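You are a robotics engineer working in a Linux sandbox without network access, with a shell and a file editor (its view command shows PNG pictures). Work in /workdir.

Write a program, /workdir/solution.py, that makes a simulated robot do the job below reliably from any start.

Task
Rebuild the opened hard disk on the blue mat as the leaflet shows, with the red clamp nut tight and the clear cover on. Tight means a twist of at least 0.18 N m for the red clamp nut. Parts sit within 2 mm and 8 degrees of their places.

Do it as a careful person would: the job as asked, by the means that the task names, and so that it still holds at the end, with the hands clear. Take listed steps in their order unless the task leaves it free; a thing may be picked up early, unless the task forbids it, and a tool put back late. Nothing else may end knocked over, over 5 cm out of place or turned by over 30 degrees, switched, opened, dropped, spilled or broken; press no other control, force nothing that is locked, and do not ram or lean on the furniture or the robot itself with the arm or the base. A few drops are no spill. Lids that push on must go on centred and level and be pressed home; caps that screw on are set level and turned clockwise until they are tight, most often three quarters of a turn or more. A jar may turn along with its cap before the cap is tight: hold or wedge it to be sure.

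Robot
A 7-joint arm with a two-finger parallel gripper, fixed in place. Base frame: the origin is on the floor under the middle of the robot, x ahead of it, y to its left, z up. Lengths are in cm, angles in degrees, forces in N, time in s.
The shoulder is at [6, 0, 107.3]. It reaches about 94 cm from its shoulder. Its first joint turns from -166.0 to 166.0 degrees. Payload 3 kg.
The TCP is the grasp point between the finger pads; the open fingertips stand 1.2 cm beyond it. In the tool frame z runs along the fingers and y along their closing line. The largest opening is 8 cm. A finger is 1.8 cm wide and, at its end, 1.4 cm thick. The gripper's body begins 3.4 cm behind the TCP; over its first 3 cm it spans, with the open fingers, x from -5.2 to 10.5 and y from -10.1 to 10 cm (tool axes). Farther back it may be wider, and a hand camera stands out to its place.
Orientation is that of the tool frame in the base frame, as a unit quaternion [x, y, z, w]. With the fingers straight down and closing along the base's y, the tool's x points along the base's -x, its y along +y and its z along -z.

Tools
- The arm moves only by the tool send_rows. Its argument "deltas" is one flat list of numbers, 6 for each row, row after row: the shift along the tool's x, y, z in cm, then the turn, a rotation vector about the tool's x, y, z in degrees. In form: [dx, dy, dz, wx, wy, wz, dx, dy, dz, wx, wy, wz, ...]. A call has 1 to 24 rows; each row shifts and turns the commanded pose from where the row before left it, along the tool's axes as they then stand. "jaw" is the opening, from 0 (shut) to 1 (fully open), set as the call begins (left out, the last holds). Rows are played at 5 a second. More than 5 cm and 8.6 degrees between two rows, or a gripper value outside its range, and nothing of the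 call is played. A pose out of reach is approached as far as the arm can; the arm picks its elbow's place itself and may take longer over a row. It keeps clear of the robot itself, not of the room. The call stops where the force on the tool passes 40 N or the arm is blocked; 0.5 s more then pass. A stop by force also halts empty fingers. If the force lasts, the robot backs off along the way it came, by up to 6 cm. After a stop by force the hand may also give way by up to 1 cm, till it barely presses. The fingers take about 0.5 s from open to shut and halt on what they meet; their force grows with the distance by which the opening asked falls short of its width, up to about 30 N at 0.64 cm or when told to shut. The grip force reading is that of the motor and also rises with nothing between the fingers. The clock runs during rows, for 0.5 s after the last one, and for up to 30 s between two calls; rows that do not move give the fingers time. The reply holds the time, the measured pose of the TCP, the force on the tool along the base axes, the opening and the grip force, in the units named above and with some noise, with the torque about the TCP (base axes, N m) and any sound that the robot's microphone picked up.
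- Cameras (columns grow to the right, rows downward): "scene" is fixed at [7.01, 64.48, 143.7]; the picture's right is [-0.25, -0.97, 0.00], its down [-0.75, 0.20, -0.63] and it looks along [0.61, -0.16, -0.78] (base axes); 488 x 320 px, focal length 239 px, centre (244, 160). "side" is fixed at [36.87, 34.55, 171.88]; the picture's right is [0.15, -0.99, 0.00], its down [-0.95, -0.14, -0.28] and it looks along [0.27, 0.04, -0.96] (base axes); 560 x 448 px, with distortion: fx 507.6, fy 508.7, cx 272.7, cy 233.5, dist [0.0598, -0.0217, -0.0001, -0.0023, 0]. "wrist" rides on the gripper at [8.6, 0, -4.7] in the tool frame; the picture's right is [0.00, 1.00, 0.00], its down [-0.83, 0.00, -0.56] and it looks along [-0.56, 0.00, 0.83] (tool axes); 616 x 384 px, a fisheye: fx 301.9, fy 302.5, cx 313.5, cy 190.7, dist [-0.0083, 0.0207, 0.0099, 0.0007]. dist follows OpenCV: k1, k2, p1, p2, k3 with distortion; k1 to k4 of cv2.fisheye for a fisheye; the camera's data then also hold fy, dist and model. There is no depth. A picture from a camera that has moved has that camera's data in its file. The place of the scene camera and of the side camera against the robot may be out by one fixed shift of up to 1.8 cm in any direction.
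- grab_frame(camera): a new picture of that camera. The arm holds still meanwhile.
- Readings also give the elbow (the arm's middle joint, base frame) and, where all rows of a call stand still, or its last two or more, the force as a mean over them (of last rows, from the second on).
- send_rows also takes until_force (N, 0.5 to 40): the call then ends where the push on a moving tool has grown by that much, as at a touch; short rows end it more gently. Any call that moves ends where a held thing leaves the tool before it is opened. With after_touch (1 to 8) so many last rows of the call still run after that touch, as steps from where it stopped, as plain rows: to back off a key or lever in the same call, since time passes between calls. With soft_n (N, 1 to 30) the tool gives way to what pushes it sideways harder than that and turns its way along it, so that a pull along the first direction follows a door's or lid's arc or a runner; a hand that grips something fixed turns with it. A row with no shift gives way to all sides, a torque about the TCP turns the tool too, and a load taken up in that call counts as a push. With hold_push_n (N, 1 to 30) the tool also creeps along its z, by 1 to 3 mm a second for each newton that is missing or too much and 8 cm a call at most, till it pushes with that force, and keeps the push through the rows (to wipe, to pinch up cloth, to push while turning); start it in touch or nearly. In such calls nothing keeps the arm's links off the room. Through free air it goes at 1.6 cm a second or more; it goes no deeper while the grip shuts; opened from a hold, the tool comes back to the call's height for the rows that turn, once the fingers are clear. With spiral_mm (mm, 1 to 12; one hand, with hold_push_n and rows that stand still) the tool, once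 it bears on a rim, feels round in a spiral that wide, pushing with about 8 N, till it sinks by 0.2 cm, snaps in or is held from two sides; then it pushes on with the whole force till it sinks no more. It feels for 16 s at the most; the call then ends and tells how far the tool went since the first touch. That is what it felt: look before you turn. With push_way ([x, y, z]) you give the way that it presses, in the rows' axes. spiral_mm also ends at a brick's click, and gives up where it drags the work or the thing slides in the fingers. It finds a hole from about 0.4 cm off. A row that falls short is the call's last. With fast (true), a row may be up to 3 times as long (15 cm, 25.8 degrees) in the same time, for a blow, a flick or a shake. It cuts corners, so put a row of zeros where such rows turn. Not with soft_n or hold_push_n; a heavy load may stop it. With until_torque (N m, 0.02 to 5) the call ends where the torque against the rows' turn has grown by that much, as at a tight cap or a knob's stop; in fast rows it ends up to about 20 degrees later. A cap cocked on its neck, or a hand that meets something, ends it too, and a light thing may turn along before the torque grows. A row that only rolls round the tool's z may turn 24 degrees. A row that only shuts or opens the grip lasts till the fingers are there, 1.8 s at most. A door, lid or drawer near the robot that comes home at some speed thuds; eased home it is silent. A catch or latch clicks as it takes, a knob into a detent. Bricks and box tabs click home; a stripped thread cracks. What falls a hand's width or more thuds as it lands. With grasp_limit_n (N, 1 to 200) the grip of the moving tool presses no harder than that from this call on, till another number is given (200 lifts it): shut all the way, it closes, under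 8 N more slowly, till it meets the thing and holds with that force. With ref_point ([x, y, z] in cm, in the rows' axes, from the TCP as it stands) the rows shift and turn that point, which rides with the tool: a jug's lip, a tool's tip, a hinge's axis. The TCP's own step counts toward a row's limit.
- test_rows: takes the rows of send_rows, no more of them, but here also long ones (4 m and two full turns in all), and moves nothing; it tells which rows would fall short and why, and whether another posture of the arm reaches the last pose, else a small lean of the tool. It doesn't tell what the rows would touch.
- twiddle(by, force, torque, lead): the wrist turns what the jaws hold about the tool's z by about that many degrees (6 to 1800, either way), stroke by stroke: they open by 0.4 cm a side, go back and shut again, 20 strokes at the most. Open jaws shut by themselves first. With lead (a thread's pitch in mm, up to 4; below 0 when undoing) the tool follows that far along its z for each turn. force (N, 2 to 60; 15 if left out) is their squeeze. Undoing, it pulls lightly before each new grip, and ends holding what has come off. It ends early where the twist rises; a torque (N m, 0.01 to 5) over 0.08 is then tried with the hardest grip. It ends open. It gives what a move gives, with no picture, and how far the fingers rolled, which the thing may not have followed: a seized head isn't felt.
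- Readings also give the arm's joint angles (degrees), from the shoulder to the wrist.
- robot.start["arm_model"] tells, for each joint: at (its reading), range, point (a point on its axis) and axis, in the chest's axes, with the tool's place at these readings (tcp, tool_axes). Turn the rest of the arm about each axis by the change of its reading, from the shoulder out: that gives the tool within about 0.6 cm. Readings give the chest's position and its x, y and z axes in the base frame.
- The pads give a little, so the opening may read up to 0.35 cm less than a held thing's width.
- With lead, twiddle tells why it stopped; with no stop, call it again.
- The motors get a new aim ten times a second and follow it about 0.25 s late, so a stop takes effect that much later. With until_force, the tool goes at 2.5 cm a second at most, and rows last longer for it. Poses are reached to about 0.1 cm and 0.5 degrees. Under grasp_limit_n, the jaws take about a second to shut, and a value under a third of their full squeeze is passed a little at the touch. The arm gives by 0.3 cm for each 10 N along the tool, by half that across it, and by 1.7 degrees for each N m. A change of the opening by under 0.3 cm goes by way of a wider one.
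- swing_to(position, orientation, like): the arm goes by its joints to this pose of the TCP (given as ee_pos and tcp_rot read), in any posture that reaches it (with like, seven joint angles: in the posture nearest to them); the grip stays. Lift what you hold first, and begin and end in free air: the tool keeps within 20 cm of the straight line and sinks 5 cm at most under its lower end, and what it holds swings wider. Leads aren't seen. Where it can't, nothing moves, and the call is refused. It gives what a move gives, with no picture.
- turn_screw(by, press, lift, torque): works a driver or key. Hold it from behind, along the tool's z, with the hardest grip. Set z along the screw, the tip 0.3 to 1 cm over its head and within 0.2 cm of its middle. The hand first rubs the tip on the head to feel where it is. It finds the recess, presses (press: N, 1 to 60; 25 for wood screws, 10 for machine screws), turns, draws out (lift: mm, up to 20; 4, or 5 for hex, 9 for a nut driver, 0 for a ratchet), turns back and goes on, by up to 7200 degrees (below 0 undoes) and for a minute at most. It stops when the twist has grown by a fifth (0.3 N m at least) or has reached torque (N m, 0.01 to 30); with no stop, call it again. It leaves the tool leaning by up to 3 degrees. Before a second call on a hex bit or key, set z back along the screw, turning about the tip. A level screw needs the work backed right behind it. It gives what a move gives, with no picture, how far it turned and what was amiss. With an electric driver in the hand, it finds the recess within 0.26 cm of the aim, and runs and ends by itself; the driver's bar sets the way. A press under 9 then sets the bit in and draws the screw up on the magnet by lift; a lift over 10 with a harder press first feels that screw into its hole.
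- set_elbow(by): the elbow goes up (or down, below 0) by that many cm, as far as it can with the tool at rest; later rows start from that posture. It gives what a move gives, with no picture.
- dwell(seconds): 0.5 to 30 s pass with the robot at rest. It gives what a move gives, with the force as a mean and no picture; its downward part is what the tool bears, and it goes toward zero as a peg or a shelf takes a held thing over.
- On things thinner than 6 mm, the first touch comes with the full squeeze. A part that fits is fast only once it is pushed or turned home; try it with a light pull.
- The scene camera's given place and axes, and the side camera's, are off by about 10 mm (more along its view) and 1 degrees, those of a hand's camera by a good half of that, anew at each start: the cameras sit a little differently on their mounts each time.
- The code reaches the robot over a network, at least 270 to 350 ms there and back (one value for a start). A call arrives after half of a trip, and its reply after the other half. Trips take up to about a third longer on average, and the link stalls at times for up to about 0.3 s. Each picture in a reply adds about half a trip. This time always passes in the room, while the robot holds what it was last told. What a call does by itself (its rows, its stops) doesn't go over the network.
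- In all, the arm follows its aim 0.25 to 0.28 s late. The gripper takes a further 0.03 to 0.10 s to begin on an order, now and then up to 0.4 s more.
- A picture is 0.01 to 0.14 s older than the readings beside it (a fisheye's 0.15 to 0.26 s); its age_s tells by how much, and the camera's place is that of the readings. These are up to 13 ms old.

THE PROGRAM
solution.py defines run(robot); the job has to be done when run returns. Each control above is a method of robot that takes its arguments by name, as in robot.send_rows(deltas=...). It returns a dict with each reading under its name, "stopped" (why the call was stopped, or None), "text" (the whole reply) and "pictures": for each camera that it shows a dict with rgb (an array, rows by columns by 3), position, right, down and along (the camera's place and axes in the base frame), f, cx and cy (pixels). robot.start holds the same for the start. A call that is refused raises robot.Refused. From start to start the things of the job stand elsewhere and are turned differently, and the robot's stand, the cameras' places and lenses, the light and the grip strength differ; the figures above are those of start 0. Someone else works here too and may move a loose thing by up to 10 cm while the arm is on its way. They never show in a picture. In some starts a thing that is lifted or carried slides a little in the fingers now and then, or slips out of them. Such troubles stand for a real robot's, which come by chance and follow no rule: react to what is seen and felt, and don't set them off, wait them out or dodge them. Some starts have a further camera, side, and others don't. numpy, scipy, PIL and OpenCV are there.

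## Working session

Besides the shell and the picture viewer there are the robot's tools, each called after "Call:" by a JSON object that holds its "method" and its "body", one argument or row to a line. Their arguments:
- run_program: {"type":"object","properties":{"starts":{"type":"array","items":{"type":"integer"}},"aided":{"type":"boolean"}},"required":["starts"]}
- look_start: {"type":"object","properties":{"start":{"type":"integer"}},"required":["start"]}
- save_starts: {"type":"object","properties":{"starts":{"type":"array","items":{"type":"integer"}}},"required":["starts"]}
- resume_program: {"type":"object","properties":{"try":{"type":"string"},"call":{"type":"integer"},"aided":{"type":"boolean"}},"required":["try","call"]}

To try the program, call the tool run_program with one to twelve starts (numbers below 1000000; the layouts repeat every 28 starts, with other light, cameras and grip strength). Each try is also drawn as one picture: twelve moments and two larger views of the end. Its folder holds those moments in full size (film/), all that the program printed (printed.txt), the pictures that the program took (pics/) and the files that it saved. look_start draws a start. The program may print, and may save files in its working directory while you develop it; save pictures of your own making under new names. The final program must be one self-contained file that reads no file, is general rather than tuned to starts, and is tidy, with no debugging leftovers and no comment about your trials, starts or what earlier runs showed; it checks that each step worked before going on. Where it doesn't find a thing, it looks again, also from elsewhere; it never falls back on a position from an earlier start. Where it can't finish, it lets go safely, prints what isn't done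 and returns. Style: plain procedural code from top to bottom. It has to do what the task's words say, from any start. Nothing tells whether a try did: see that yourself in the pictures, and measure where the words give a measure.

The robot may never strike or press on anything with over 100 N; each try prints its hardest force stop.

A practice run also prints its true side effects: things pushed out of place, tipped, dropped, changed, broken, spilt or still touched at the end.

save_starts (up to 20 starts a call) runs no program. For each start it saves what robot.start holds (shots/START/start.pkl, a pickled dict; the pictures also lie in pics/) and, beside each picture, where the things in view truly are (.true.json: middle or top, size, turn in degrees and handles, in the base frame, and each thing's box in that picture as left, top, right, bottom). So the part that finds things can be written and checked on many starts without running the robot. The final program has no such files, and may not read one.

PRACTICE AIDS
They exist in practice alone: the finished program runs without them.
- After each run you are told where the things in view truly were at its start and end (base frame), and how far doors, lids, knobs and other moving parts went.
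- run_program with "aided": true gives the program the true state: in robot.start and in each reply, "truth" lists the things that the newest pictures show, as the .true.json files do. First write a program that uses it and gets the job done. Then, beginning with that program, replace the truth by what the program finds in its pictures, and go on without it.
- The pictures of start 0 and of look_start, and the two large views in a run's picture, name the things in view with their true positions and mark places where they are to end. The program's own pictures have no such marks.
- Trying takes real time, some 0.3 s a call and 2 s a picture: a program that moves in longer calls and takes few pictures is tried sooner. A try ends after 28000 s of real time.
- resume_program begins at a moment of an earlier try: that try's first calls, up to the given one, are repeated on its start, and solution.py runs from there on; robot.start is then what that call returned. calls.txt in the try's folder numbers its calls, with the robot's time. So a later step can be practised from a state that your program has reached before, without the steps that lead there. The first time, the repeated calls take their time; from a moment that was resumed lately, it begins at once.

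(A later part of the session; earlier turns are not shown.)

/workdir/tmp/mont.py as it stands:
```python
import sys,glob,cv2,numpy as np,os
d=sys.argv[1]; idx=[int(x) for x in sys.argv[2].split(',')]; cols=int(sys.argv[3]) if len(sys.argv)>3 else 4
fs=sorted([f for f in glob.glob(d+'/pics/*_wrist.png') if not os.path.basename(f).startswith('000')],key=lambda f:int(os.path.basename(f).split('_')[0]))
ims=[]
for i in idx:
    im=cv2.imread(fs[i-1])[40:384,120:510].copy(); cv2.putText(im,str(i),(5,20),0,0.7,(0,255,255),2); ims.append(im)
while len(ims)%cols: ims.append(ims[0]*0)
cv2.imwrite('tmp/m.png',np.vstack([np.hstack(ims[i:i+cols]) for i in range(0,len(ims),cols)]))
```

```bash
cd /workdir; python3 tmp/mont.py runs/058_start491 158,159,160,161; grep -n "" runs/058_start491/log.txt | sed -n '1,2000p' | grep -n -i "head" | head -60
```

```text
125:125:981 #464 p156 head sta: inspected q 0.86*0.92 d [-0.01 -0.01 0.00] r [-0 -0 -0] 
126:126:981 #464 p156 head sta: has plan  
127:127:981 #464 p156 head sta: plan head  fit 2.1(0.0 0.1 2.0) w1.6 L0.00 lean 0/0 tilt 0 
128:128:986 #466 p157 head sta: hover q 0.77*0.81 d [0.03 -0.04 0.00] r [0 0 0] 
129:129:991 #470 p158 head sta: gripped TRUE [0.17 -0.05 -0.25] tilt 1 gap 1.51 F [-0.3 0.1 0.2] 
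130:130:998 #473 p159 head sta: carried still 0.38 slid 0.41 n 77 [-0.00 -0.00 -0.01] TRUE [0.01 0.15 -0.15] tilt -0 gap 1.5 F [-0.0 -0.4 -0.3] 
132:132:1006 #476 p159 head sta: lowered [0.08 -0.05 -1.27] 0.60 gap 1.5 F [1.8 0.3 0.2] 
134:134:1008 #477 p159 head sta: lowered [0.00 0.00 -0.01] 0.59 gap 1.5 F [0.0 -0.6 0.1] 
135:135:1017 #483 p161 head sta: seated q 0.46*0.60 TRUE [-0.0 -0.3 0.1] z 77.3 tilt 2/0 d [0.01 -0.01 0.10] r [-0 -0 0] 
136:136:1021 #485 p162 head sta: inspected q 0.73*0.88 d [0.06 0.08 0.06] r [2 -3 13] 
137:137:1021 #485 p162 head sta: has plan  
138:138:1021 #485 p162 head sta: plan head  MOVE 0.5(0.1 0.3 0.0) w1.6 L0.00 lean 3/0 tilt 0 
139:139:1024 #487 p163 head sta: hover q 0.58*0.82 d [-0.04 -0.05 0.00] r [0 0 0] 
140:140:1030 #491 p164 head sta: gripped TRUE [-0.02 -0.09 -0.19] tilt -3 gap 1.46 F [-0.6 -1.5 0.2] 
141:141:1036 #494 p165 head sta: carried still 0.75 slid 0.77 n 51 [-0.00 0.00 -0.01] TRUE [0.11 0.03 -0.16] tilt 3 gap 1.46 F [0.6 0.2 -1.0] 
143:143:1044 #500 p165 head sta: lowered [0.03 0.01 -0.32] 0.06 gap 1.46 F [0.3 -1.1 -0.3] 
144:144:1057 #508 p168 head sta: inspected q 0.79*0.91 d [0.06 -0.07 0.00] r [0 -0 -0] 
145:145:1057 #508 p168 head sta: has plan  
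146:146:1057 #508 p168 head sta: plan head  fit 2.1(0.0 0.1 2.0) w1.6 L0.00 lean 0/0 tilt 0 
147:147:1064 #510 p169 head sta: hover q 0.78*0.88 d [-0.01 0.03 0.00] r [-0 -0 0] 
148:148:1070 #515 p170 head sta: gripped TRUE [0.07 -0.03 -0.15] tilt 1 gap 1.5 F [0.2 0.2 -0.2] 
149:149:1077 #518 p171 head sta: carried still 0.83 slid 0.83 n 61 [0.00 -0.00 -0.00] TRUE [-0.13 -0.11 -0.21] tilt 1 gap 1.5 F [-0.3 0.3 0.1] 
151:151:1088 #524 p171 head sta: lowered [0.04 -0.01 -1.49] 0.49 gap 1.5 F [0.5 0.2 0.4] 
153:153:1089 #525 p171 head sta: lowered [0.00 0.00 -0.01] 0.48 gap 1.5 F [1.8 0.1 -1.2] 
154:154:1099 #531 p173 head sta: seated q 0.72*0.92 TRUE [0.1 -0.2 0.2] z 77.9 tilt 4/4 d [-0.02 -0.02 0.56] r [0 4 1] 
155:155:1103 #533 p174 head sta: inspected q 0.73*0.90 TRUE [0.1 -0.2 0.2] z 77.9 tilt 4/4 d [-0.01 -0.00 0.54] r [0 4 0] 
156:156:1103 #533 p174 head sta: has plan  
157:157:1103 #533 p174 head sta: plan head  fit 3.3(1.0 1.1 1.2) w1.6 L0.00 lean 3/0 tilt 0 
158:158:1111 #536 p175 head sta: hover q 0.68*0.83 TRUE [0.1 -0.2 0.2] z 77.9 tilt 4/4 d [0.00 -0.02 -0.00] r [-0 0 0] 
159:159:1116 #540 p176 head sta: gripped TRUE [-0.10 -0.15 -0.20] tilt 0 gap 1.51 F [-0.1 0.3 0.3] 
160:160:1121 #543 p177 head sta: carried still 0.91 slid 0.91 n 61 [0.00 -0.00 -0.00] TRUE [-0.09 -0.11 -0.16] tilt -0 gap 1.51 F [0.3 -0.0 -0.1] 
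162:162:1129 #547 p177 head sta: lowered [0.07 -0.08 -1.43] 0.54 gap 1.51 F [0.0 0.1 0.2] 
164:164:1131 #548 p177 head sta: lowered [0.01 0.00 -0.01] 0.53 gap 1.51 F [0.0 -0.4 0.3] 
165:165:1141 #554 p179 head sta: seated q 0.58*0.88 TRUE [0.0 -0.1 0.2] z 77.9 tilt 4/0 d [0.07 0.02 0.55] r [-0 -0 -1] 
166:166:1145 #556 p180 head sta: inspected q 0.75*0.87 TRUE [0.1 -0.1 0.2] z 77.9 tilt 4/4 d [-0.01 -0.00 0.54] r [0 4 -0] 
167:167:1145 #556 p180 head sta: has plan  
168:168:1145 #556 p180 head sta: plan head  fit 3.2(0.0 1.2 2.0) w1.6 L0.00 lean 3/0 tilt 0 
169:169:1153 #559 p181 head sta: hover q 0.66*0.82 TRUE [0.1 -0.1 0.2] z 77.9 tilt 4/4 d [-0.01 -0.02 -0.00] r [-0 0 0] 
170:170:1158 #563 p182 head sta: gripped TRUE [-0.07 -0.07 -0.21] tilt 0 gap 1.54 F [-0.5 -0.8 0.2] 
171:171:1163 #566 p183 head sta: carried still 0.86 slid 0.86 n 60 [-0.00 -0.00 -0.00] TRUE [-0.08 -0.13 -0.22] tilt -0 gap 1.54 F [0.1 -0.1 -0.4] 
173:173:1171 #570 p183 head sta: lowered [0.08 -0.07 -1.42] 0.52 gap 1.54 F [0.3 0.0 1.0] 
175:175:1173 #571 p183 head sta: lowered [0.00 -0.01 -0.01] 0.51 gap 1.54 F [0.6 1.0 -1.1] 
176:176:1183 #577 p185 head sta: seated q 0.72*0.89 TRUE [0.1 -0.1 0.2] z 77.9 tilt 4/4 d [-0.02 -0.01 0.55] r [1 4 1] 
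177:177:1187 #579 p186 head sta: inspected q 0.70*0.88 TRUE [0.1 -0.1 0.2] z 77.9 tilt 4/4 d [-0.02 0.02 0.52] r [1 4 0] 
178:178:1187 #579 p186 head sta: has plan  
179:179:1187 #579 p186 head sta: plan head  fit 3.2(1.0 1.0 1.2) w1.6 L0.00 lean 3/0 tilt 0 
180:180:1195 #582 p187 head sta: hover q 0.68*0.83 TRUE [0.1 -0.1 0.2] z 77.9 tilt 4/4 d [0.00 -0.02 -0.00] r [-0 0 0] 
181:181:1202 #587 p188 head sta: gripped TRUE [-0.06 -0.07 -0.22] tilt 0 gap 1.51 F [-0.5 -1.0 0.3] 
182:182:1206 #590 p189 head sta: carried still 0.88 slid 0.88 n 61 [0.00 -0.00 0.00] TRUE [-0.12 -0.14 -0.12] tilt 1 gap 1.51 F [0.2 -0.1 -0.1] 
184:184:1212 #592 p189 head sta: lowered [0.04 -0.03 -1.34] 0.54 gap 1.51 F [0.6 -0.3 0.5] 
186:186:1214 #593 p189 head sta: lowered [0.00 0.00 0.00] 0.54 gap 1.51 F [0.6 0.8 1.3] 
187:187:1224 #599 p191 head sta: seated q 0.52*0.88 TRUE [0.0 -0.2 0.4] z 77.9 tilt 4/0 d [0.09 0.03 0.43] r [-0 -0 0] 
188:188:1228 #601 p192 head sta: inspected q 0.77*0.88 TRUE [0.1 -0.2 0.2] z 77.9 tilt 4/4 d [-0.02 -0.02 0.54] r [0 4 1] 
189:189:1228 #601 p192 head sta: has plan  
190:190:1228 #601 p192 head sta: plan head  fit 3.5(0.0 1.4 2.0) w1.6 L0.00 lean 4/0 tilt 0 
191:191:1236 #604 p193 head sta: hover q 0.65*0.83 TRUE [0.1 -0.2 0.2] z 77.9 tilt 4/4 d [-0.02 -0.02 -0.00] r [-0 0 0] 
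192:192:1242 #608 p194 head sta: gripped TRUE [-0.10 -0.14 -0.20] tilt 0 gap 1.49 F [-0.3 -0.1 0.2] 
193:193:1246 #611 p195 head sta: carried still 0.92 slid 0.92 n 57 [0.00 -0.00 -0.00] TRUE [-0.08 -0.10 -0.14] tilt -0 gap 1.49 F [0.3 0.1 -0.1] 
195:195:1254 #615 p195 head sta: lowered [0.02 -0.04 -1.39] 0.54 gap 1.49 F [0.4 0.2 0.9] 
197:197:1256 #616 p195 head sta: lowered [0.00 0.00 0.00] 0.54 gap 1.49 F [0.4 0.1 -0.2] 
```

View /workdir/tmp/m.png

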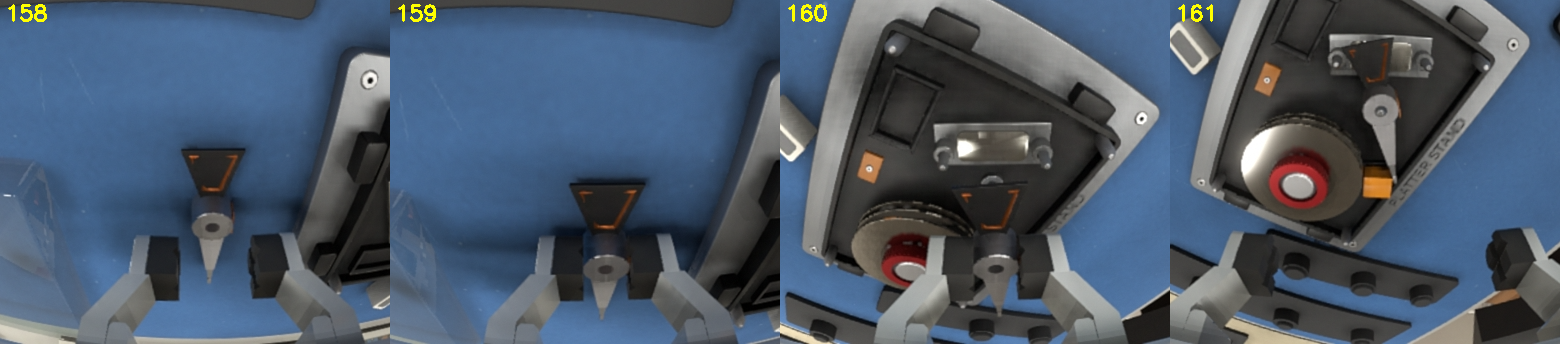

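```bash
cd /workdir; cat src/b_models.py | sed -n 95,274p
```

```text
def endwise(height, depths=(0.4, 0.1), aside=0.0):
    """A kind of grip from top to bottom, for a part that lies on its side."""
    return np.array([0, aside, height / 2]), UP, height, depths, 0.0


def shape(name, edges, zones, lumps, **facts):
    """A model. The facts of a part are:

    count:   how many there are
    period:  the turn about its z after which it looks the same (0 if it is round)
    rests:   the orientations in which it may lie after a fall
    twins:   the turns after which it looks much the same
    doubt:   the quality of fit below which it counts as not seen
    tumbles: the angles by which to tip it over when it is upside down
    grips:   the kinds of grip that can fit it, and spare, those that can only move it
    """
    hull = np.array([np.r_[corner + (x, y), z + side * height]
                     for x, y, z, a, b, height, radius, _ in lumps for side in (1, -1)
                     for corner in (circle(radius)[::2] if radius else rectangle(2 * a, 2 * b))])
    return dict(name=name, edges=np.array(edges, float), zones=np.array(zones, float), lumps=np.array(lumps), hull=hull,
                radius=np.linalg.norm(hull[:, :2], axis=1).max(), height=hull[:, 2].max(), **facts)


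# ---------- The drive and its parts ----------

HUB, PIVOT, YOKES = (-2.81, 0.2), (2.605, -1.4), (4.47, -0.41)
RAMP_POCKET, FILTER_POCKET = (-1.595, -3.64), (4.21, 3.31)
SPINDLE_TOP = 3.45
ROLLS = [turned([0, pitch, 0]) @ turned([roll, 0, 0]) for pitch in (0, 18, -18) for roll in np.arange(0, 360, 22.5)]
SLOPES = leans([12, 25, 40, 60, 90], 16)
HALF_TURNS = [UPRIGHT, OVERTURNED, turned([0, 180, 0]), turned([0, 0, 180])]
SIGNS = [(1, 1), (1, -1), (-1, 1), (-1, -1)]

DRIVE = shape(
    "drive",
    [edge for edge in solid(rectangle(18.57, 13.35), 0.0, 0.77, COLDER, 0.6) if edge[2][2] > 0]
    + solid(rectangle(14.7, 10.2), 0.8, 1.68, BRIGHTER, 0.6)
    + face(rectangle(1.58, 0.89, 0.8, 3.81), 1.23, COLDER)
    + face(circle(1.55, *HUB), 1.53, DARKER),
    patch(rectangle(17.4, 11.9), 0.77, GREY, 2.5) + patch(rectangle(11, 6), 1.1, DARK, 2)
    + patch(rectangle(1, 0.4, 0.8, 3.81), 1.23, AMBER, 0.3) + patch(rectangle(0.8, 0.8, *HUB), 3.43, PALE, 0.3),
    [lump(18.6, 13.4, 0, 0.8), lump(14.7, 10.2, 0, 1.1), post(0.97, 0, SPINDLE_TOP, *HUB), post(1.55, 0, 1.5, *HUB),
     post(0.25, 0, 3.0, *PIVOT), post(0.19, 0, 2.85, 3.575, 1.27), post(0.19, 0, 2.85, 5.365, -2.09),
     lump(1.8, 1.4, 0, 1.4, *RAMP_POCKET, 28), lump(3.1, 1.9, 0, 1.4, *FILTER_POCKET), lump(1.6, 0.9, 0, 1.2, 0.8, 3.81)]
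    + [lump(14.7, 0.2, 0, 1.7, 0, 5 * side) for side in (1, -1)] + [lump(0.2, 10.2, 0, 1.7, 7.25 * side) for side in (1, -1)]
    + [post(0.33, 0, 2.4, 6.73 * u, 4.46 * v) for u, v in SIGNS] + [lump(1, 2, 0, 1.6, 7.9 * u, 3 * v) for u, v in SIGNS])

SLOT = np.array([(-1.45, 0.38), (-1.15, 0.18), (-0.35, 0.18), (-0.35, -0.18), (-1.15, -0.18), (-1.45, -0.38)])
RAMP = shape(
    "orange ramp",
    [edge for edge in solid(rectangle(1.4, 1.0), 0, 1.5, COLDER, 0.15) if edge[0][0] < 0.69 or edge[0][2] < 1.5]
    + face(np.array([(0.19, -0.35), (0.19, 0.35)]), 1.5, DARKER, 0.06, closed=False)
    + swung(face(SLOT, 0.7, DARKER, 0.15, closed=False), ON_END),
    patch(rectangle(0.5, 0.6, -0.3), 1.5, AMBER, 0.2) + patch(rectangle(1.0, 0.6), 0, AMBER, 0.3, -1)
    + walls(rectangle(1.4, 1.0), (0.3, 0.7, 1.1), AMBER, 0.3),
    [lump(1.4, 1.0, 0, 1.5)],
    count=1, period=360, rests=[UPRIGHT, ON_SIDE], twins=HALF_TURNS[1:] + [ON_END @ turn for turn in HALF_TURNS],
    doubt=0.5, tumbles=(70, 64), grips=[across(90, 1.0, 1.15)],
    spare=[across(90, 1.0, 0.75, (0.3,)), across(0, 1.4, 0.75, (0.3,)), endwise(1.5)]
    + [across(90, 1.0, height, (0.05,), x) for height in (0.4, 1.1) for x in (0.35, -0.35)]
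    + [across(0, 1.4, height, (0.05,), x) for height in (0.4, 0.9) for x in (0.15, -0.15)]
    + askew(30, 1.72, 1.0, 0.9) + askew(60, 1.6, 1.0, 0.9))

PLATTER = shape(
    "platter",
    face(circle(3.25), 0.13, ANY) + face(circle(1.0), 0.13, ANY),
    patch(circle(2.3), 0.13, GREY),
    [post(3.25, 0, 0.13)],
    count=3, period=0, rests=SLOPES, twins=[], doubt=0.44, tumbles=(60, 45),
    grips=[across(0, 6.5, 0.065, (0.3, 0.15, 0.0))], spare=[across(90, 6.5, 0.065, (0.2, 0.0))])

SPACER = shape(
    "spacer ring",
    solid(circle(1.45), 0, 0.4, COLDER) + face(circle(1.0)[::-1], 0.4, COLDER),
    patch(circle(1.22), 0.4, AMBER) + walls(circle(1.45), [0.2], AMBER),
    [post(1.45, 0, 0.4)],
    count=2, period=0, rests=SLOPES, twins=[], doubt=0.28, tumbles=(60, 45),
    grips=[across(0, 2.9, 0.2, (0.3, 0.15))], spare=[across(angle, 2.9, 0.2, (0.2, 0.03)) for angle in (0, 90)])

NUT = shape(
    "red clamp nut",
    solid(circle(1.5), 0, 0.75, COLDER) + face(circle(0.99)[::-1], 0.75, COLDER),
    patch(circle(1.22), 0.75, RED) + walls(circle(1.5), [0.4], RED),
    [post(1.5, 0, 0.75)],
    count=1, period=0, rests=SLOPES, twins=[], doubt=0.36, tumbles=(60, 45),
    grips=[across(0, 3.0, 0.4, (0.4, 0.28))], spare=[across(angle, 3.0, 0.4, (0.2, 0.03)) for angle in (0, 90)])

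SILVER_YOKE = shape(
    "silver yoke",
    face(rectangle(4.6, 2.0), 0.25, ANY) + face(rectangle(4.6, 2.0), 0, ANY, facing=-1) + long_sides(0, 0.25)
    + [edge for x in (1.9, -1.9) for edge in
       face(circle(0.39, x), 1.0, ANY)[::2] + face(circle(0.22, x)[::-1], 1.0, DARKER)[::3]
       + face(circle(0.22, x)[::-1], 0, DARKER, facing=-1)[::3]],
    patch(rectangle(4.2, 1.7), 0.25, PALE) + patch(rectangle(2, 0.6), 0.4, GREY, 0.22)
    + patch(rectangle(3.0, 1.4), 0, GREY, facing=-1) + walls(rectangle(4.6, 2.0), [0.12], PALE, 0.8),
    [lump(4.6, 2.0, 0, 0.45), post(0.39, 0, 1.0, 1.9), post(0.39, 0, 1.0, -1.9)],
    count=1, period=180, rests=ROLLS, twins=[OVERTURNED], doubt=0.44, tumbles=(110, 104),
    grips=[across(0, 4.6, 0.15, (0.25, 0.1, 0.0))],
    spare=[across(90, 2.0, 0.12, (0.3, 0.1, 0.0), x) for x in (0, 1.0, 1.9)]
    + [across(0, 4.6, 0.12, (0.1, 0.0), 0.6), endwise(0.45, aside=0.3)])

BLUE_YOKE = shape(
    "blue yoke",
    face(rectangle(4.6, 2.0), 0.55, ANY) + face(rectangle(4.6, 2.0), 0.3, ANY, facing=-1) + long_sides(0.3, 0.55)
    + [edge for x in (1.9, -1.9) for z, facing in ((0.55, 1), (0.3, -1))
       for edge in face(circle(0.25, x)[::-1], z, DARKER, facing=facing)[::3]],
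    patch(rectangle(4.2, 1.6), 0.55, BLUE) + patch(rectangle(2, 0.6), 0.55, BLUE)
    + patch(rectangle(4.2, 1.8), 0.3, BLUE, facing=-1) + patch(rectangle(1.6, 0.5), 0, GREY, facing=-1)
    + walls(rectangle(4.6, 2.0), [0.42], BLUE),
    [lump(4.6, 2.0, 0.3, 0.55), lump(2.4, 1.0, 0, 0.3)],
    count=1, period=180, rests=ROLLS, twins=[OVERTURNED], doubt=0.36, tumbles=(110, 104),
    grips=[across(0, 4.6, 0.4, (0.35, 0.2))],
    spare=[across(90, 2.0, 0.42, (0.3, 0.1, -0.07), x) for x in (0, 1.0, 1.9)]
    + [across(0, 4.6, 0.42, (0.1, -0.07), 0.6), endwise(0.55, aside=0.3)])

ARM = np.array([(-0.7, 0.55), (-3.1, 0.22), (-4.4, 0.06), (-4.4, -0.06), (-3.1, -0.22), (-0.7, -0.55)])
COIL = np.array([(0.9, -0.5), (2.84, -1.14), (2.84, 1.14), (0.9, 0.5)])
HEAD = shape(
    "head stack",
    [edge for hub, arm, coil, facing in ((1.4, 1.25, 0.45, 1), (0, 0.1, 0.3, -1)) for edge in
     face(np.roll(circle(0.77), 9, 0)[:19], hub, ANY, facing=facing, closed=False)
     + face(circle(0.28)[::-1], hub, DARKER, facing=facing)[::2]
     + face(ARM, arm, ANY, facing=facing, closed=False) + face(COIL, coil, ANY, facing=facing, closed=False)]
    + flanks(circle(0.77), 0, 1.4) + flanks(ARM, 0.1, 1.25) + flanks(COIL, 0.3, 0.45)
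    + swung(face(rectangle(0.96, 0.94, -0.1, 0.75), 0.84, COLDER, 0.2, facing=0.6), ON_SIDE)
    + [((-4.45, 0, z), UP, (0, 0.6 * side, 0), 0 * UP, (-1, 0, 0), ANY) for z in np.arange(0.2, 1.2, 0.15) for side in (1, -1)],
    [zone for z, low, facing in ((1.35, 0.45, 1), (0.05, 0.3, -1)) for zone in
     patch(circle(0.52)[::3], z, PALE, facing=facing) + patch(rectangle(2, 0.2, -1.8), z, PALE, facing=facing)
     + patch(rectangle(0.1, 0.1), z, DARK, facing=facing) + patch(rectangle(0.8, 0.4, 1.9), low, DARK, 0.3, facing)]
    + [zone for zone in walls(circle(0.77), (0.4, 1.0), PALE) if zone[1] > 0]
    + [(x, (x - 0.5) / 3 * side, z, 0, side, 0, DARK) for x in (1.4, 2.0, 2.6) for z in (0.28, 0.48) for side in (1, -1)]
    + [(x, -0.84, z, 0, -1, 0, AMBER) for x in (-0.35, -0.1, 0.15) for z in (0.5, 0.75, 1.0)]
    + [(x, -0.6 * side, z, 0, side, 0, BLUE) for x in (-3, -1, 1, 2) for z in (-0.6, 2.0) for side in (1, -1)],
    [post(0.77, 0, 1.4), lump(2.0, 0.9, 0.1, 1.25, -1.5), lump(2.0, 0.4, 0.1, 1.25, -3.5),
     lump(1.0, 1.5, 0.3, 0.45, 1.35), lump(1.0, 2.28, 0.3, 0.45, 2.34)],
    count=1, period=360, twins=[OVERTURNED], doubt=0.36, tumbles=(),
    rests=[slope @ side for slope in leans([20], 6) for side in (UPRIGHT, OVERTURNED)]
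    + [turned([0, -10, 0]) @ side for side in (ON_SIDE, ON_SIDE.T)],
    grips=[across(90, 1.55, 1.0, (0.45, 0.25))],
    spare=[across(angle, 1.55, height, (0.3, 0.05)) for angle in (90, 72, 108) for height in (0.9, 0.4)]
    + [across(0, 7.35, 0.38, (0.3, 0.05), along=-0.83), endwise(1.4)] + askew(54, 2.4, 1.55, 0.9) + askew(38, 3.5, 1.55, 0.9))

FILTER = shape(
    "white filter",
    solid(rounded(2.6, 1.4, 0.25), 0, 1.58, (-1, -0.5, 0), 0.2) + face(rounded(1.98, 0.89, 0.2), 1.58, BRIGHTER, 0.2),
    patch(rectangle(2.3, 1.12), 1.58, PALE, 0.3) + patch(rectangle(1.4, 0.3), 1.58, GREY)
    + patch(rectangle(2, 0.8), 0, PALE, 0.3, -1) + walls(rectangle(2.6, 1.4), (0.4, 0.8, 1.2), PALE),
    [lump(2.6, 1.4, 0, 1.6)],
    count=1, period=180, rests=[UPRIGHT, ON_SIDE, ON_END], twins=[OVERTURNED, ON_SIDE, ON_SIDE.T],
    doubt=0.36, tumbles=(70, 64), grips=[across(0, 2.6, 1.2), across(90, 1.4, 1.2)],
    spare=[across(0, 2.6, 0.8, (0.3,)), endwise(1.6), endwise(1.6, (0.05,), 0.3)]
    + [across(90, 1.4, height, (0.3, 0.05), x) for x in (0, 0.8) for height in (0.4, 1.2)]
    + [across(0, 2.6, height, (0.05,), 0.3) for height in (0.4, 1.2)] + askew(28, 2.85, 1.4, 0.9) + askew(60, 2.5, 1.4, 0.9))

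COVER = shape(
    "clear cover",
    solid(rectangle(14.7, 10.2), 0, 2.15, COLDER, 0.9) + solid(circle(1.09), 2.8, 4.12, BRIGHTER),
    patch(circle(0.8)[::2], 4.12, DARK) + patch(rectangle(0.3, 0.3), 4.12, DARK) + patch(circle(0.6)[::2], 4.12, GREY),
    [lump(14.7, 10.2, 0, 2.25), post(1.1, 2.2, 4.25)],
    count=1, period=180, rests=leans([7, 14], 4), twins=[], doubt=0.22, tumbles=(),
    grips=[across(angle, 2.2, 3.6, (0.7, 0.45)) for angle in range(0, 180, 15)], spare=[])

PARTS = [RAMP, PLATTER, SPACER, NUT, SILVER_YOKE, HEAD, BLUE_YOKE, FILTER, COVER]

# The leaflet's steps, in the drive's frame: the part, its spot, the height of its foot, its yaw and the height at
# which its pin or pocket begins. The nut's height is the one at which it meets the thread.
STEPS = [(RAMP, RAMP_POCKET, 1.1, 28, 1.4),
         (PLATTER, HUB, 1.5, 0, SPINDLE_TOP),
         (SPACER, HUB, 1.63, 0, SPINDLE_TOP),
         (PLATTER, HUB, 2.03, 0, SPINDLE_TOP),
         (SPACER, HUB, 2.16, 0, SPINDLE_TOP),
         (PLATTER, HUB, 2.56, 0, SPINDLE_TOP),
         (NUT, HUB, 2.98, 0, SPINDLE_TOP),
         (SILVER_YOKE, YOKES, 1.1, 118, 2.85),
         (HEAD, PIVOT, 1.35, 28, 3.0),
         (BLUE_YOKE, YOKES, 1.88, 118, 2.85),
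         (FILTER, FILTER_POCKET, 1.1, 0, 1.4),
         (COVER, (0, 0), 1.66, 0, 2.6)]
```

```bash
cd /workdir; sed -n 95,135p runs/058_start491/log.txt | cut -c1-200; cat tmp/mont.py; ls runs/058_start491/pics | sed -n 1,8p; python3 tmp/mont.py runs/058_start491 143,144,145,150,151,152,153,154,155,160,161,162
```

```text
708 #354 p121 red clam: has plan  
708 #354 p121 red clam: plan red c fit 0.0(0.0 0.0 0.0) w3.0 L0.00 lean 0/0 tilt 0 
713 #356 p122 red clam: hover q 0.84*1.00 d [0.01 -0.01 -0.00] r [-0 0 -0] 
718 #360 p123 red clam: gripped TRUE [0.16 0.00 -0.15] tilt -0 gap 2.91 F [0.1 0.4 -0.2] 
726 #364 p123 red clam: short [-2.27 -0.49 0.24] [66.8, 38.7, -34.9, 113.2, 35.1, 38.7, -66.0] 
726 #364 p123 red clam: DROPPED row 5/10 
726 #364 p123 red clam: lost  gap 0.02 F [0.1 0.1 -0.0] 
734 #370 p126 red clam: inspected q 0.08*0.14 TRUE [-2.1 -1.5 -0.1] z 75.6 tilt 180/0 d [0.17 -1.10 -0.25] r [-0 0 0] 
768 #388 p135 red clam: searched 12 
784 #394 p138 red clam: inspected q 0.94*1.00 TRUE [-0.1 -0.1 0.2] z 75.6 tilt 180/0 d [0.01 -0.01 -0.00] r [0 0 0] 
784 #394 p138 red clam: has plan  
784 #394 p138 red clam: plan red c fit 1.2(1.0 0.2 0.0) w3.0 L0.00 lean 0/0 tilt 0 
787 #396 p139 red clam: hover q 0.89*1.00 TRUE [-0.1 -0.1 0.2] z 75.6 tilt 180/0 d [-0.01 0.00 -0.00] r [0 0 -0] 
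794 #402 p140 red clam: gripped TRUE [0.02 0.07 -0.16] tilt 179 gap 2.91 F [-0.0 0.1 3.0] 
799 #405 p141 red clam: carried still 0.78 slid 0.81 n 43 [0.00 0.00 -0.02] TRUE [0.02 0.01 -0.10] tilt 180 gap 2.91 F [0.6 -0.3 -0.4] 
   #410 send_rows stopped in row 8: FORCE at [59.31, 32.82, 79.42] F [-1.0, -1.0, 0.9] gap 2.91 
808 #410 p141 red clam: lowered [0.01 -0.06 -0.76] 0.03 gap 2.91 F [-1.0 -1.0 0.9] 
816 #416 p143 red clam: seated q 0.85*1.00 TRUE [-0.0 -0.1 0.1] z 78.6 tilt 180/0 d [0.01 -0.02 0.07] r [0 0 0] 
878 #421 p143 red clam: twiddle [-0.02 -0.01 -0.20] fingers rolled: 900.0 strokes: 6
911 #422 p143 red clam: twiddle [-0.00 -0.09 -0.22] fingers rolled: 209.0 strokes: 4 stopped: the twist at the wrist rose to the torque asked for
919 #427 p145 red clam: seated q 0.80*1.00 TRUE [-0.1 -0.1 0.1] z 78.3 tilt 180/0 d [0.02 -0.02 -0.24] r [-0 -0 0] 
932 #433 p148 silver y: inspected q 0.83*0.92 d [0.01 -0.04 0.03] r [0 -0 0] 
932 #433 p148 silver y: has plan  
932 #433 p148 silver y: plan silve fit 7.4(2.8 0.3 4.2) w4.6 L0.45 lean 4/4 tilt 0 
936 #435 p149 silver y: hover q 0.84*0.76 d [0.01 0.00 -0.00] r [-0 0 0] 
946 #443 p150 silver y: gripped TRUE [0.04 0.07 -0.13] tilt -0 gap 4.56 F [0.3 -0.1 0.0] 
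951 #446 p151 silver y: carried still 0.89 slid 0.91 n 81 [-0.00 0.00 0.00] TRUE [0.03 0.12 -0.16] tilt -0 gap 4.56 F [-0.3 -0.3 -0.5] 
   #452 send_rows stopped in row 17: FORCE at [63.94, 27.35, 77.94] F [-0.2, 0.0, -0.1] gap 4.56 
962 #452 p151 silver y: lowered [-0.03 0.04 -1.46] 0.18 gap 4.56 F [-0.2 0.0 -0.1] 
971 #458 p153 silver y: seated q 0.70*0.87 d [-0.06 -0.00 0.03] r [0 -0 0] 
981 #464 p156 head sta: inspected q 0.86*0.92 d [-0.01 -0.01 0.00] r [-0 -0 -0] 
981 #464 p156 head sta: has plan  
981 #464 p156 head sta: plan head  fit 2.1(0.0 0.1 2.0) w1.6 L0.00 lean 0/0 tilt 0 
986 #466 p157 head sta: hover q 0.77*0.81 d [0.03 -0.04 0.00] r [0 0 0] 
991 #470 p158 head sta: gripped TRUE [0.17 -0.05 -0.25] tilt 1 gap 1.51 F [-0.3 0.1 0.2] 
998 #473 p159 head sta: carried still 0.38 slid 0.41 n 77 [-0.00 -0.00 -0.01] TRUE [0.01 0.15 -0.15] tilt -0 gap 1.5 F [-0.0 -0.4 -0.3] 
   #476 send_rows stopped in row 17: FORCE at [62.13, 27.9, 78.87] F [1.8, 0.3, 0.2] gap 1.5 
1006 #476 p159 head sta: lowered [0.08 -0.05 -1.27] 0.60 gap 1.5 F [1.8 0.3 0.2] 
   #477 send_rows stopped in row 5: FORCE at [62.13, 27.9, 78.86] F [0.0, -0.6, 0.1] gap 1.5 
1008 #477 p159 head sta: lowered [0.00 0.00 -0.01] 0.59 gap 1.5 F [0.0 -0.6 0.1] 
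1017 #483 p161 head sta: seated q 0.46*0.60 TRUE [-0.0 -0.3 0.1] z 77.3 tilt 2/0 d [0.01 -0.01 0.10] r [-0 -0 0] 
import sys,glob,cv2,numpy as np,os
d=sys.argv[1]; idx=[int(x) for x in sys.argv[2].split(',')]; cols=int(sys.argv[3]) if len(sys.argv)>3 else 4
fs=sorted([f for f in glob.glob(d+'/pics/*_wrist.png') if not os.path.basename(f).startswith('000')],key=lambda f:int(os.path.basename(f).split('_')[0]))
ims=[]
for i in idx:
    im=cv2.imread(fs[i-1])[40:384,120:510].copy(); cv2.putText(im,str(i),(5,20),0,0.7,(0,255,255),2); ims.append(im)
while len(ims)%cols: ims.append(ims[0]*0)
cv2.imwrite('tmp/m.png',np.vstack([np.hstack(ims[i:i+cols]) for i in range(0,len(ims),cols)]))
000_scene.json
000_scene.png
000_side.json
000_side.png
000_wrist.json
000_wrist.png
002_wrist.json
002_wrist.png
```

View /workdir/tmp/m.png

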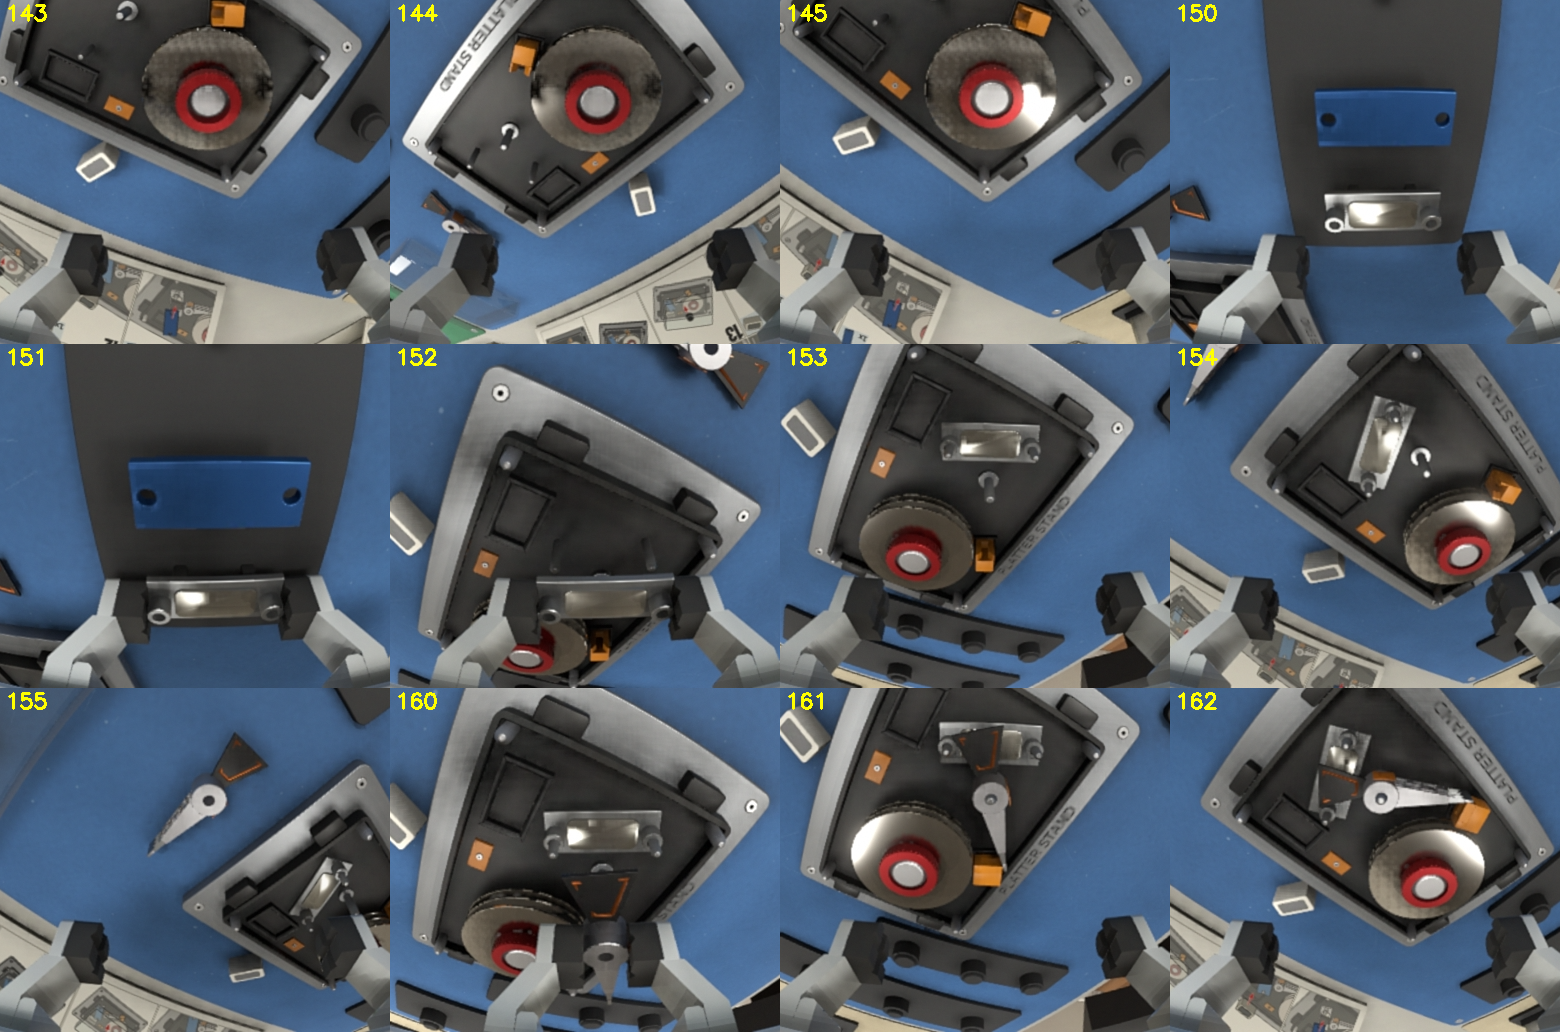

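```bash
cd /workdir; cat tmp/t90.py; cat src/c_see.py; grep -h "head sta: carried" runs/0[3-5]*/log.txt | awk '{print $8}' | sort -n | tr '\n' ' '; echo; grep -h "clear co: carried" runs/0[3-5]*/log.txt | awk '{print $8}' | sort -n | tr '\n' ' '
```

```text
import pickle,sys,time,glob
src=''.join(open(f).read() for f in sorted(glob.glob('/workdir/src/[a-p]_*.py')))
def log(*a): pass
exec(src)
M={m['name']:m for m in PARTS+[DRIVE]}
def live(x):
    if isinstance(x,dict): return {k:(M[v] if k=='model' else live(v)) for k,v in x.items()}
    if isinstance(x,list): return [live(v) for v in x]
    return x
STATE.update(live(pickle.load(open('/workdir/runs/056_start476/state.pkl','rb'))))
if __name__=='__main__':
    th=choose(RAMP); t=time.time(); d=plan_dragging(th); print(time.time()-t, middle_of(th), d['p'], yaw_and_lean(d['p'],d['R']), d['shift'], STATE['bias'])
    print(plan_moving(d['pose'],False)['cost'] if forget(th) is None else '')


# ---------- Fitting a model to pictures ----------

def in_sight(points, view):
    """Which points are in the picture and hidden neither by the fingers nor by the spindle."""
    shown = sample(view["clear"], project(view, points)) > 0.9
    if "spindle" in STATE:
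        to_top, ray = STATE["spindle"] - points, view["at"] - points
        nearest = (to_top * ray)[:, :2].sum(1) / (ray * ray)[:, :2].sum(1)
        along = np.clip(nearest, 0, np.maximum(to_top[:, 2], 0) / np.abs(ray[:, 2]))
        shown &= (along == 0) | (np.linalg.norm((to_top - along[:, None] * ray)[:, :2], axis=1) > 0.93)
    return shown


def visible_edges(edges, p, R, view):
    """The edges of the silhouette, and the markings that face the camera."""
    to_camera = unit((view["at"] - p) @ R - edges[:, 0])
    first, second = (edges[:, 2] * to_camera).sum(1), (edges[:, 3] * to_camera).sum(1)
    edges = edges[np.where(edges[:, 3].any(1), (first > 0) != (second > 0), first > 0.4)]
    return edges[in_sight(p + edges[:, 0] @ R.T, view)]


def edge_hits(edges, p, R, view, reach):
    """For each edge the best colour step within reach pixels: its place, the way across, its weight and distance."""
    points = p + edges[:, 0] @ R.T
    uv = project(view, points)
    normal = unit(project(view, points + 0.01 * edges[:, 1] @ R.T) - uv)[:, ::-1] * (1, -1)
    normal *= np.sign(((project(view, points + 0.01 * edges[:, 4] @ R.T) - uv) * normal).sum(1))[:, None]
    steps = np.arange(-round(2 * reach) - 2, round(2 * reach) + 3) / 2
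    profile = sample(view["rgb"], uv[:, None] + steps[:, None] * normal[:, None], cv2.INTER_CUBIC)
    change = profile[:, 2:] - profile[:, :-2]
    strength = np.where(edges[:, 5].any(1)[:, None], (change * edges[:, 5, None]).sum(2), np.linalg.norm(change, axis=2))
    left, middle, right = strength[:, :-2], strength[:, 1:-1], strength[:, 2:]
    steps = steps[2:-2]
    peaks = np.sqrt(np.maximum(middle, 0)) * (middle >= left) * (middle >= right) * np.exp(-0.7 * (steps / reach) ** 2)
    best = np.arange(len(uv)), peaks.argmax(1)
    offset = steps[best[1]] + 0.25 * (left - right)[best] / np.minimum((left - 2 * middle + right)[best], -1e-6)
    weight = np.where(peaks[best] > 0, np.clip((middle[best] - 2) / 10, 0, 1), 0)
    return uv + np.clip(offset, -reach, reach)[:, None] * normal, normal, weight, np.abs(offset)


def upper_zones(model, R):
    return model["zones"][model["zones"][:, 3:6] @ R[2] > 0.55]


def colour_match(model, p, R, views):
    """The share of the model's upper zones that show their colour."""
    zones = upper_zones(model, R)
    points = p + zones[:, :3] @ R.T
    total, count = 0.0, 1e-6
    for view in views:
        shown = in_sight(points, view) & (zones[:, 3:6] @ ((view["at"] - p) @ R) > 0)
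        total += sample(view["colours"], project(view, points))[shown, zones[shown, 6].astype(int)].sum()
        count += shown.sum()
    return total / count / 255


def fit(model, p, R, views, slack, reaches, axes=np.eye(3)):
    """Move a model until its edges meet those of the pictures, in one round for each reach.

    slack is how far it may shift along and turn about the axes; six more numbers free the camera's mount as well.
    The result's support is the share of its edges that were met, its surplus their lead over the missed ones.
    """
    slack = np.array(slack, float)
    x = np.zeros(len(slack))

    def placed(x):
        change = x * slack
        seen = [mounted(view, view["error"] + change[6:]) for view in views] if len(x) > 6 else views
        return p + axes @ change[:3], turned(axes @ change[3:6]) @ R, seen

    def misfit(x, hits, scale):
        p1, R1, seen = placed(x)
        error = np.concatenate([w * ((project(view, p1 + points @ R1.T) - uv) * normal).sum(1)
                                for view, (points, uv, normal, w, _) in zip(seen, hits)])
        return np.r_[np.sign(error) * scale * np.sqrt(np.log1p((error / scale) ** 2)), x]

    for reach in reaches:
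        p1, R1, seen = placed(x)
        shown = [visible_edges(model["edges"], p1, R1, view) for view in seen]
        hits = [(edges[:, 0], *edge_hits(edges, p1, R1, view, reach)) for edges, view in zip(shown, seen)]
        x = least_squares(misfit, x, args=(hits, reach / 3), method="lm", xtol=1e-4, ftol=1e-4).x
    support = np.concatenate([w * (offset < 0.8) for _, _, _, w, offset in hits])
    p1, R1, seen = placed(x)
    return dict(model=model, p=p1, R=R1, change=x * slack, support=support.sum() / (len(support) + 3),
                surplus=(support - 0.4).sum(), colour=colour_match(model, p1, R1, seen))


def quality(thing):
    return thing["support"] * thing["colour"]


def merit(thing):
    return thing["surplus"] * thing["colour"]


# ---------- Searching pictures for a model ----------

def evidence(views, centre, yaw, width, depth, heights, cell):
    """A space of cells with the colours and the directions of lines that the views show at each."""
    grid = plane(centre, yaw, width, depth, cell)
    channels = np.zeros((LINES + 8, len(heights)) + grid.shape[:2], np.int16)
    directions = np.float32([255 * heading(a)[:2] for a in range(0, 360, 45)]).T
    for level, z in enumerate(heights):
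        grid[..., 2] = z
        layer = np.zeros(grid.shape[:2] + (LINES + 2,), np.float32)
        total = np.full(grid.shape[:2], 1e-9, np.float32)
        for view in views:
            uv = project(view, grid)
            ray = view["at"] - grid
            weight = np.float32(sample(view["clear"], uv) * (ray[..., 2] / (ray * ray).sum(2)) ** 2)
            if weight.any():
                light = cv2.GaussianBlur(np.log(sample(view["rgb"], uv) + 20), (0, 0), 0.8)
                gx, gy = cv2.Sobel(light, -1, 1, 0, scale=0.125), cv2.Sobel(light, -1, 0, 1, scale=0.125)
                xx, xy, yy = (gx * gx).sum(2), (gx * gy).sum(2), (gy * gy).sum(2)
                layer[..., :LINES] += sample(view["colours"], uv) * weight[..., None]
                layer[..., LINES:] += np.dstack([yy - xx, -2 * xy]) * (weight / (xx + yy + 0.004))[..., None]
                total += weight
        channels[:, level] = np.moveaxis(np.dstack([layer[..., :LINES], layer[..., LINES:] @ directions]), -1, 0) / total
    return dict(channels=channels, grid=grid, yaw=yaw, heights=heights, cell=cell)


def lowest(model, R):
    return (model["hull"] @ R[2]).min()


def footing(model, R):
    """The way from a part's origin to the point under its middle that is level with its lowest point."""
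    return np.r_[R[:2, 2] * model["height"] / 2, lowest(model, R)]


def cues(model, R):
    """Groups of lines and colours that a model shows from above: their points, their channels and the group's share."""
    edges, zones = model["edges"], upper_zones(model, R)
    edges = edges[((edges[:, 2:4] @ R[2]).max(1) > 0.55) & (np.abs(edges[:, 1] @ R[2]) < 0.7)]
    lines = LINES + np.round(bearing(R @ edges[:, 1].T) / 22.5) % 8
    if min(len(edges), len(zones)) < 4:
        return
    families = 2 * (edges[:, 0, 2] > 2.5) + (np.abs(edges[:, 1, 0]) > 0.7)
    for points, kinds, groups in ((edges[:, 0], lines, families), (zones[:, :3], zones[:, 6], zones[:, 6])):
        for group in set(groups):
            members, share = np.flatnonzero(groups == group), 1 / len(set(groups))
            members = members[np.linspace(0, len(members) - 1, min(len(members), int(60 * share))).astype(int)]
            yield points[members] @ R.T - footing(model, R), kinds[members], share


def mean_of_windows(channels, corners, size):
    """The mean of equal blocks of cells, each given by its channel and its corner."""
    total = np.zeros(size, np.int16)
    for kind, *corner in corners.astype(int).tolist():
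        window = channels[kind][tuple(slice(max(i, 0), max(i + n, 0)) for i, n in zip(corner, size))]
        total[tuple(slice(max(-i, 0), max(-i, 0) + n) for i, n in zip(corner, window.shape))] += window
    return np.maximum(total, 0) / np.float32(255 * len(corners))


def search(model, space, turns, levels, count, trim=0.0):
    """The best few poses of a model, among these turns, with its foot between two levels and trim inside the space."""
    heights, cell = space["heights"], space["cell"]
    pitch, trim = (heights[1] - heights[0], cell, cell), int(trim / cell)
    first, last = np.searchsorted(heights, levels)
    grid = space["grid"][trim:-trim or None, trim:-trim or None, :2]
    size = (last - first,) + grid.shape[:2]
    best, which = np.full(size, -1, np.float32), np.zeros(size, np.int16)
    for index, R in enumerate(turns):
        groups = list(cues(model, turned(-space["yaw"] * UP) @ R))
        score = np.full(size, bool(groups), np.float32)
        for points, kinds, share in groups:
            corners = np.c_[kinds, np.round(points[:, ::-1] / pitch) + (first, trim, trim)]
            score *= mean_of_windows(space["channels"], corners, size) ** share
        which[score > best] = index
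        np.maximum(best, score, out=best)
    best *= space.get("mask", 1)
    found = []
    for _ in range(count):
        z, y, x = np.unravel_index(best.argmax(), size)
        R = turns[which[z, y, x]]
        p = np.r_[grid[y, x], heights[first + z]] - footing(model, R)
        found.append(dict(model=model, p=p, R=R, score=float(best[z, y, x])))
        best[:, np.linalg.norm(grid - grid[y, x], axis=2) < model["radius"]] = -1
    return found
0.00 0.00 0.00 0.00 0.00 0.00 0.00 0.00 0.00 0.00 0.00 0.00 0.00 0.00 0.00 0.27 0.38 0.38 0.50 0.54 0.58 0.59 0.60 0.60 0.62 0.63 0.65 0.67 0.68 0.69 0.69 0.69 0.71 0.72 0.74 0.74 0.75 0.75 0.75 0.76 0.76 0.76 0.77 0.78 0.78 0.78 0.78 0.79 0.79 0.79 0.80 0.80 0.80 0.80 0.80 0.80 0.81 0.81 0.81 0.81 0.81 0.81 0.81 0.82 0.82 0.82 0.82 0.82 0.83 0.83 0.84 0.84 0.85 0.85 0.85 0.85 0.85 0.85 0.86 0.86 0.86 0.86 0.86 0.86 0.87 0.87 0.87 0.88 0.88 0.88 0.89 0.89 0.89 0.89 0.89 0.90 0.90 0.91 0.91 0.91 0.91 0.92 0.92 0.92 0.93 0.93 0.93 0.94 0.94 0.94 0.94 0.94 0.94 0.95 0.95 0.95 0.96 
0.19 0.31 0.32 0.33 0.34 0.34 0.38 0.39 0.39 0.39 0.39 0.40 0.40 0.40 0.42 0.42 0.42 0.43 0.43 0.43 0.43 0.44 0.44 0.44 0.45 0.46 0.47 0.47 0.48 0.48 0.49 0.50 0.50 0.51 0.53 0.53 0.55 0.59 0.69 0.70 0.74 
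```

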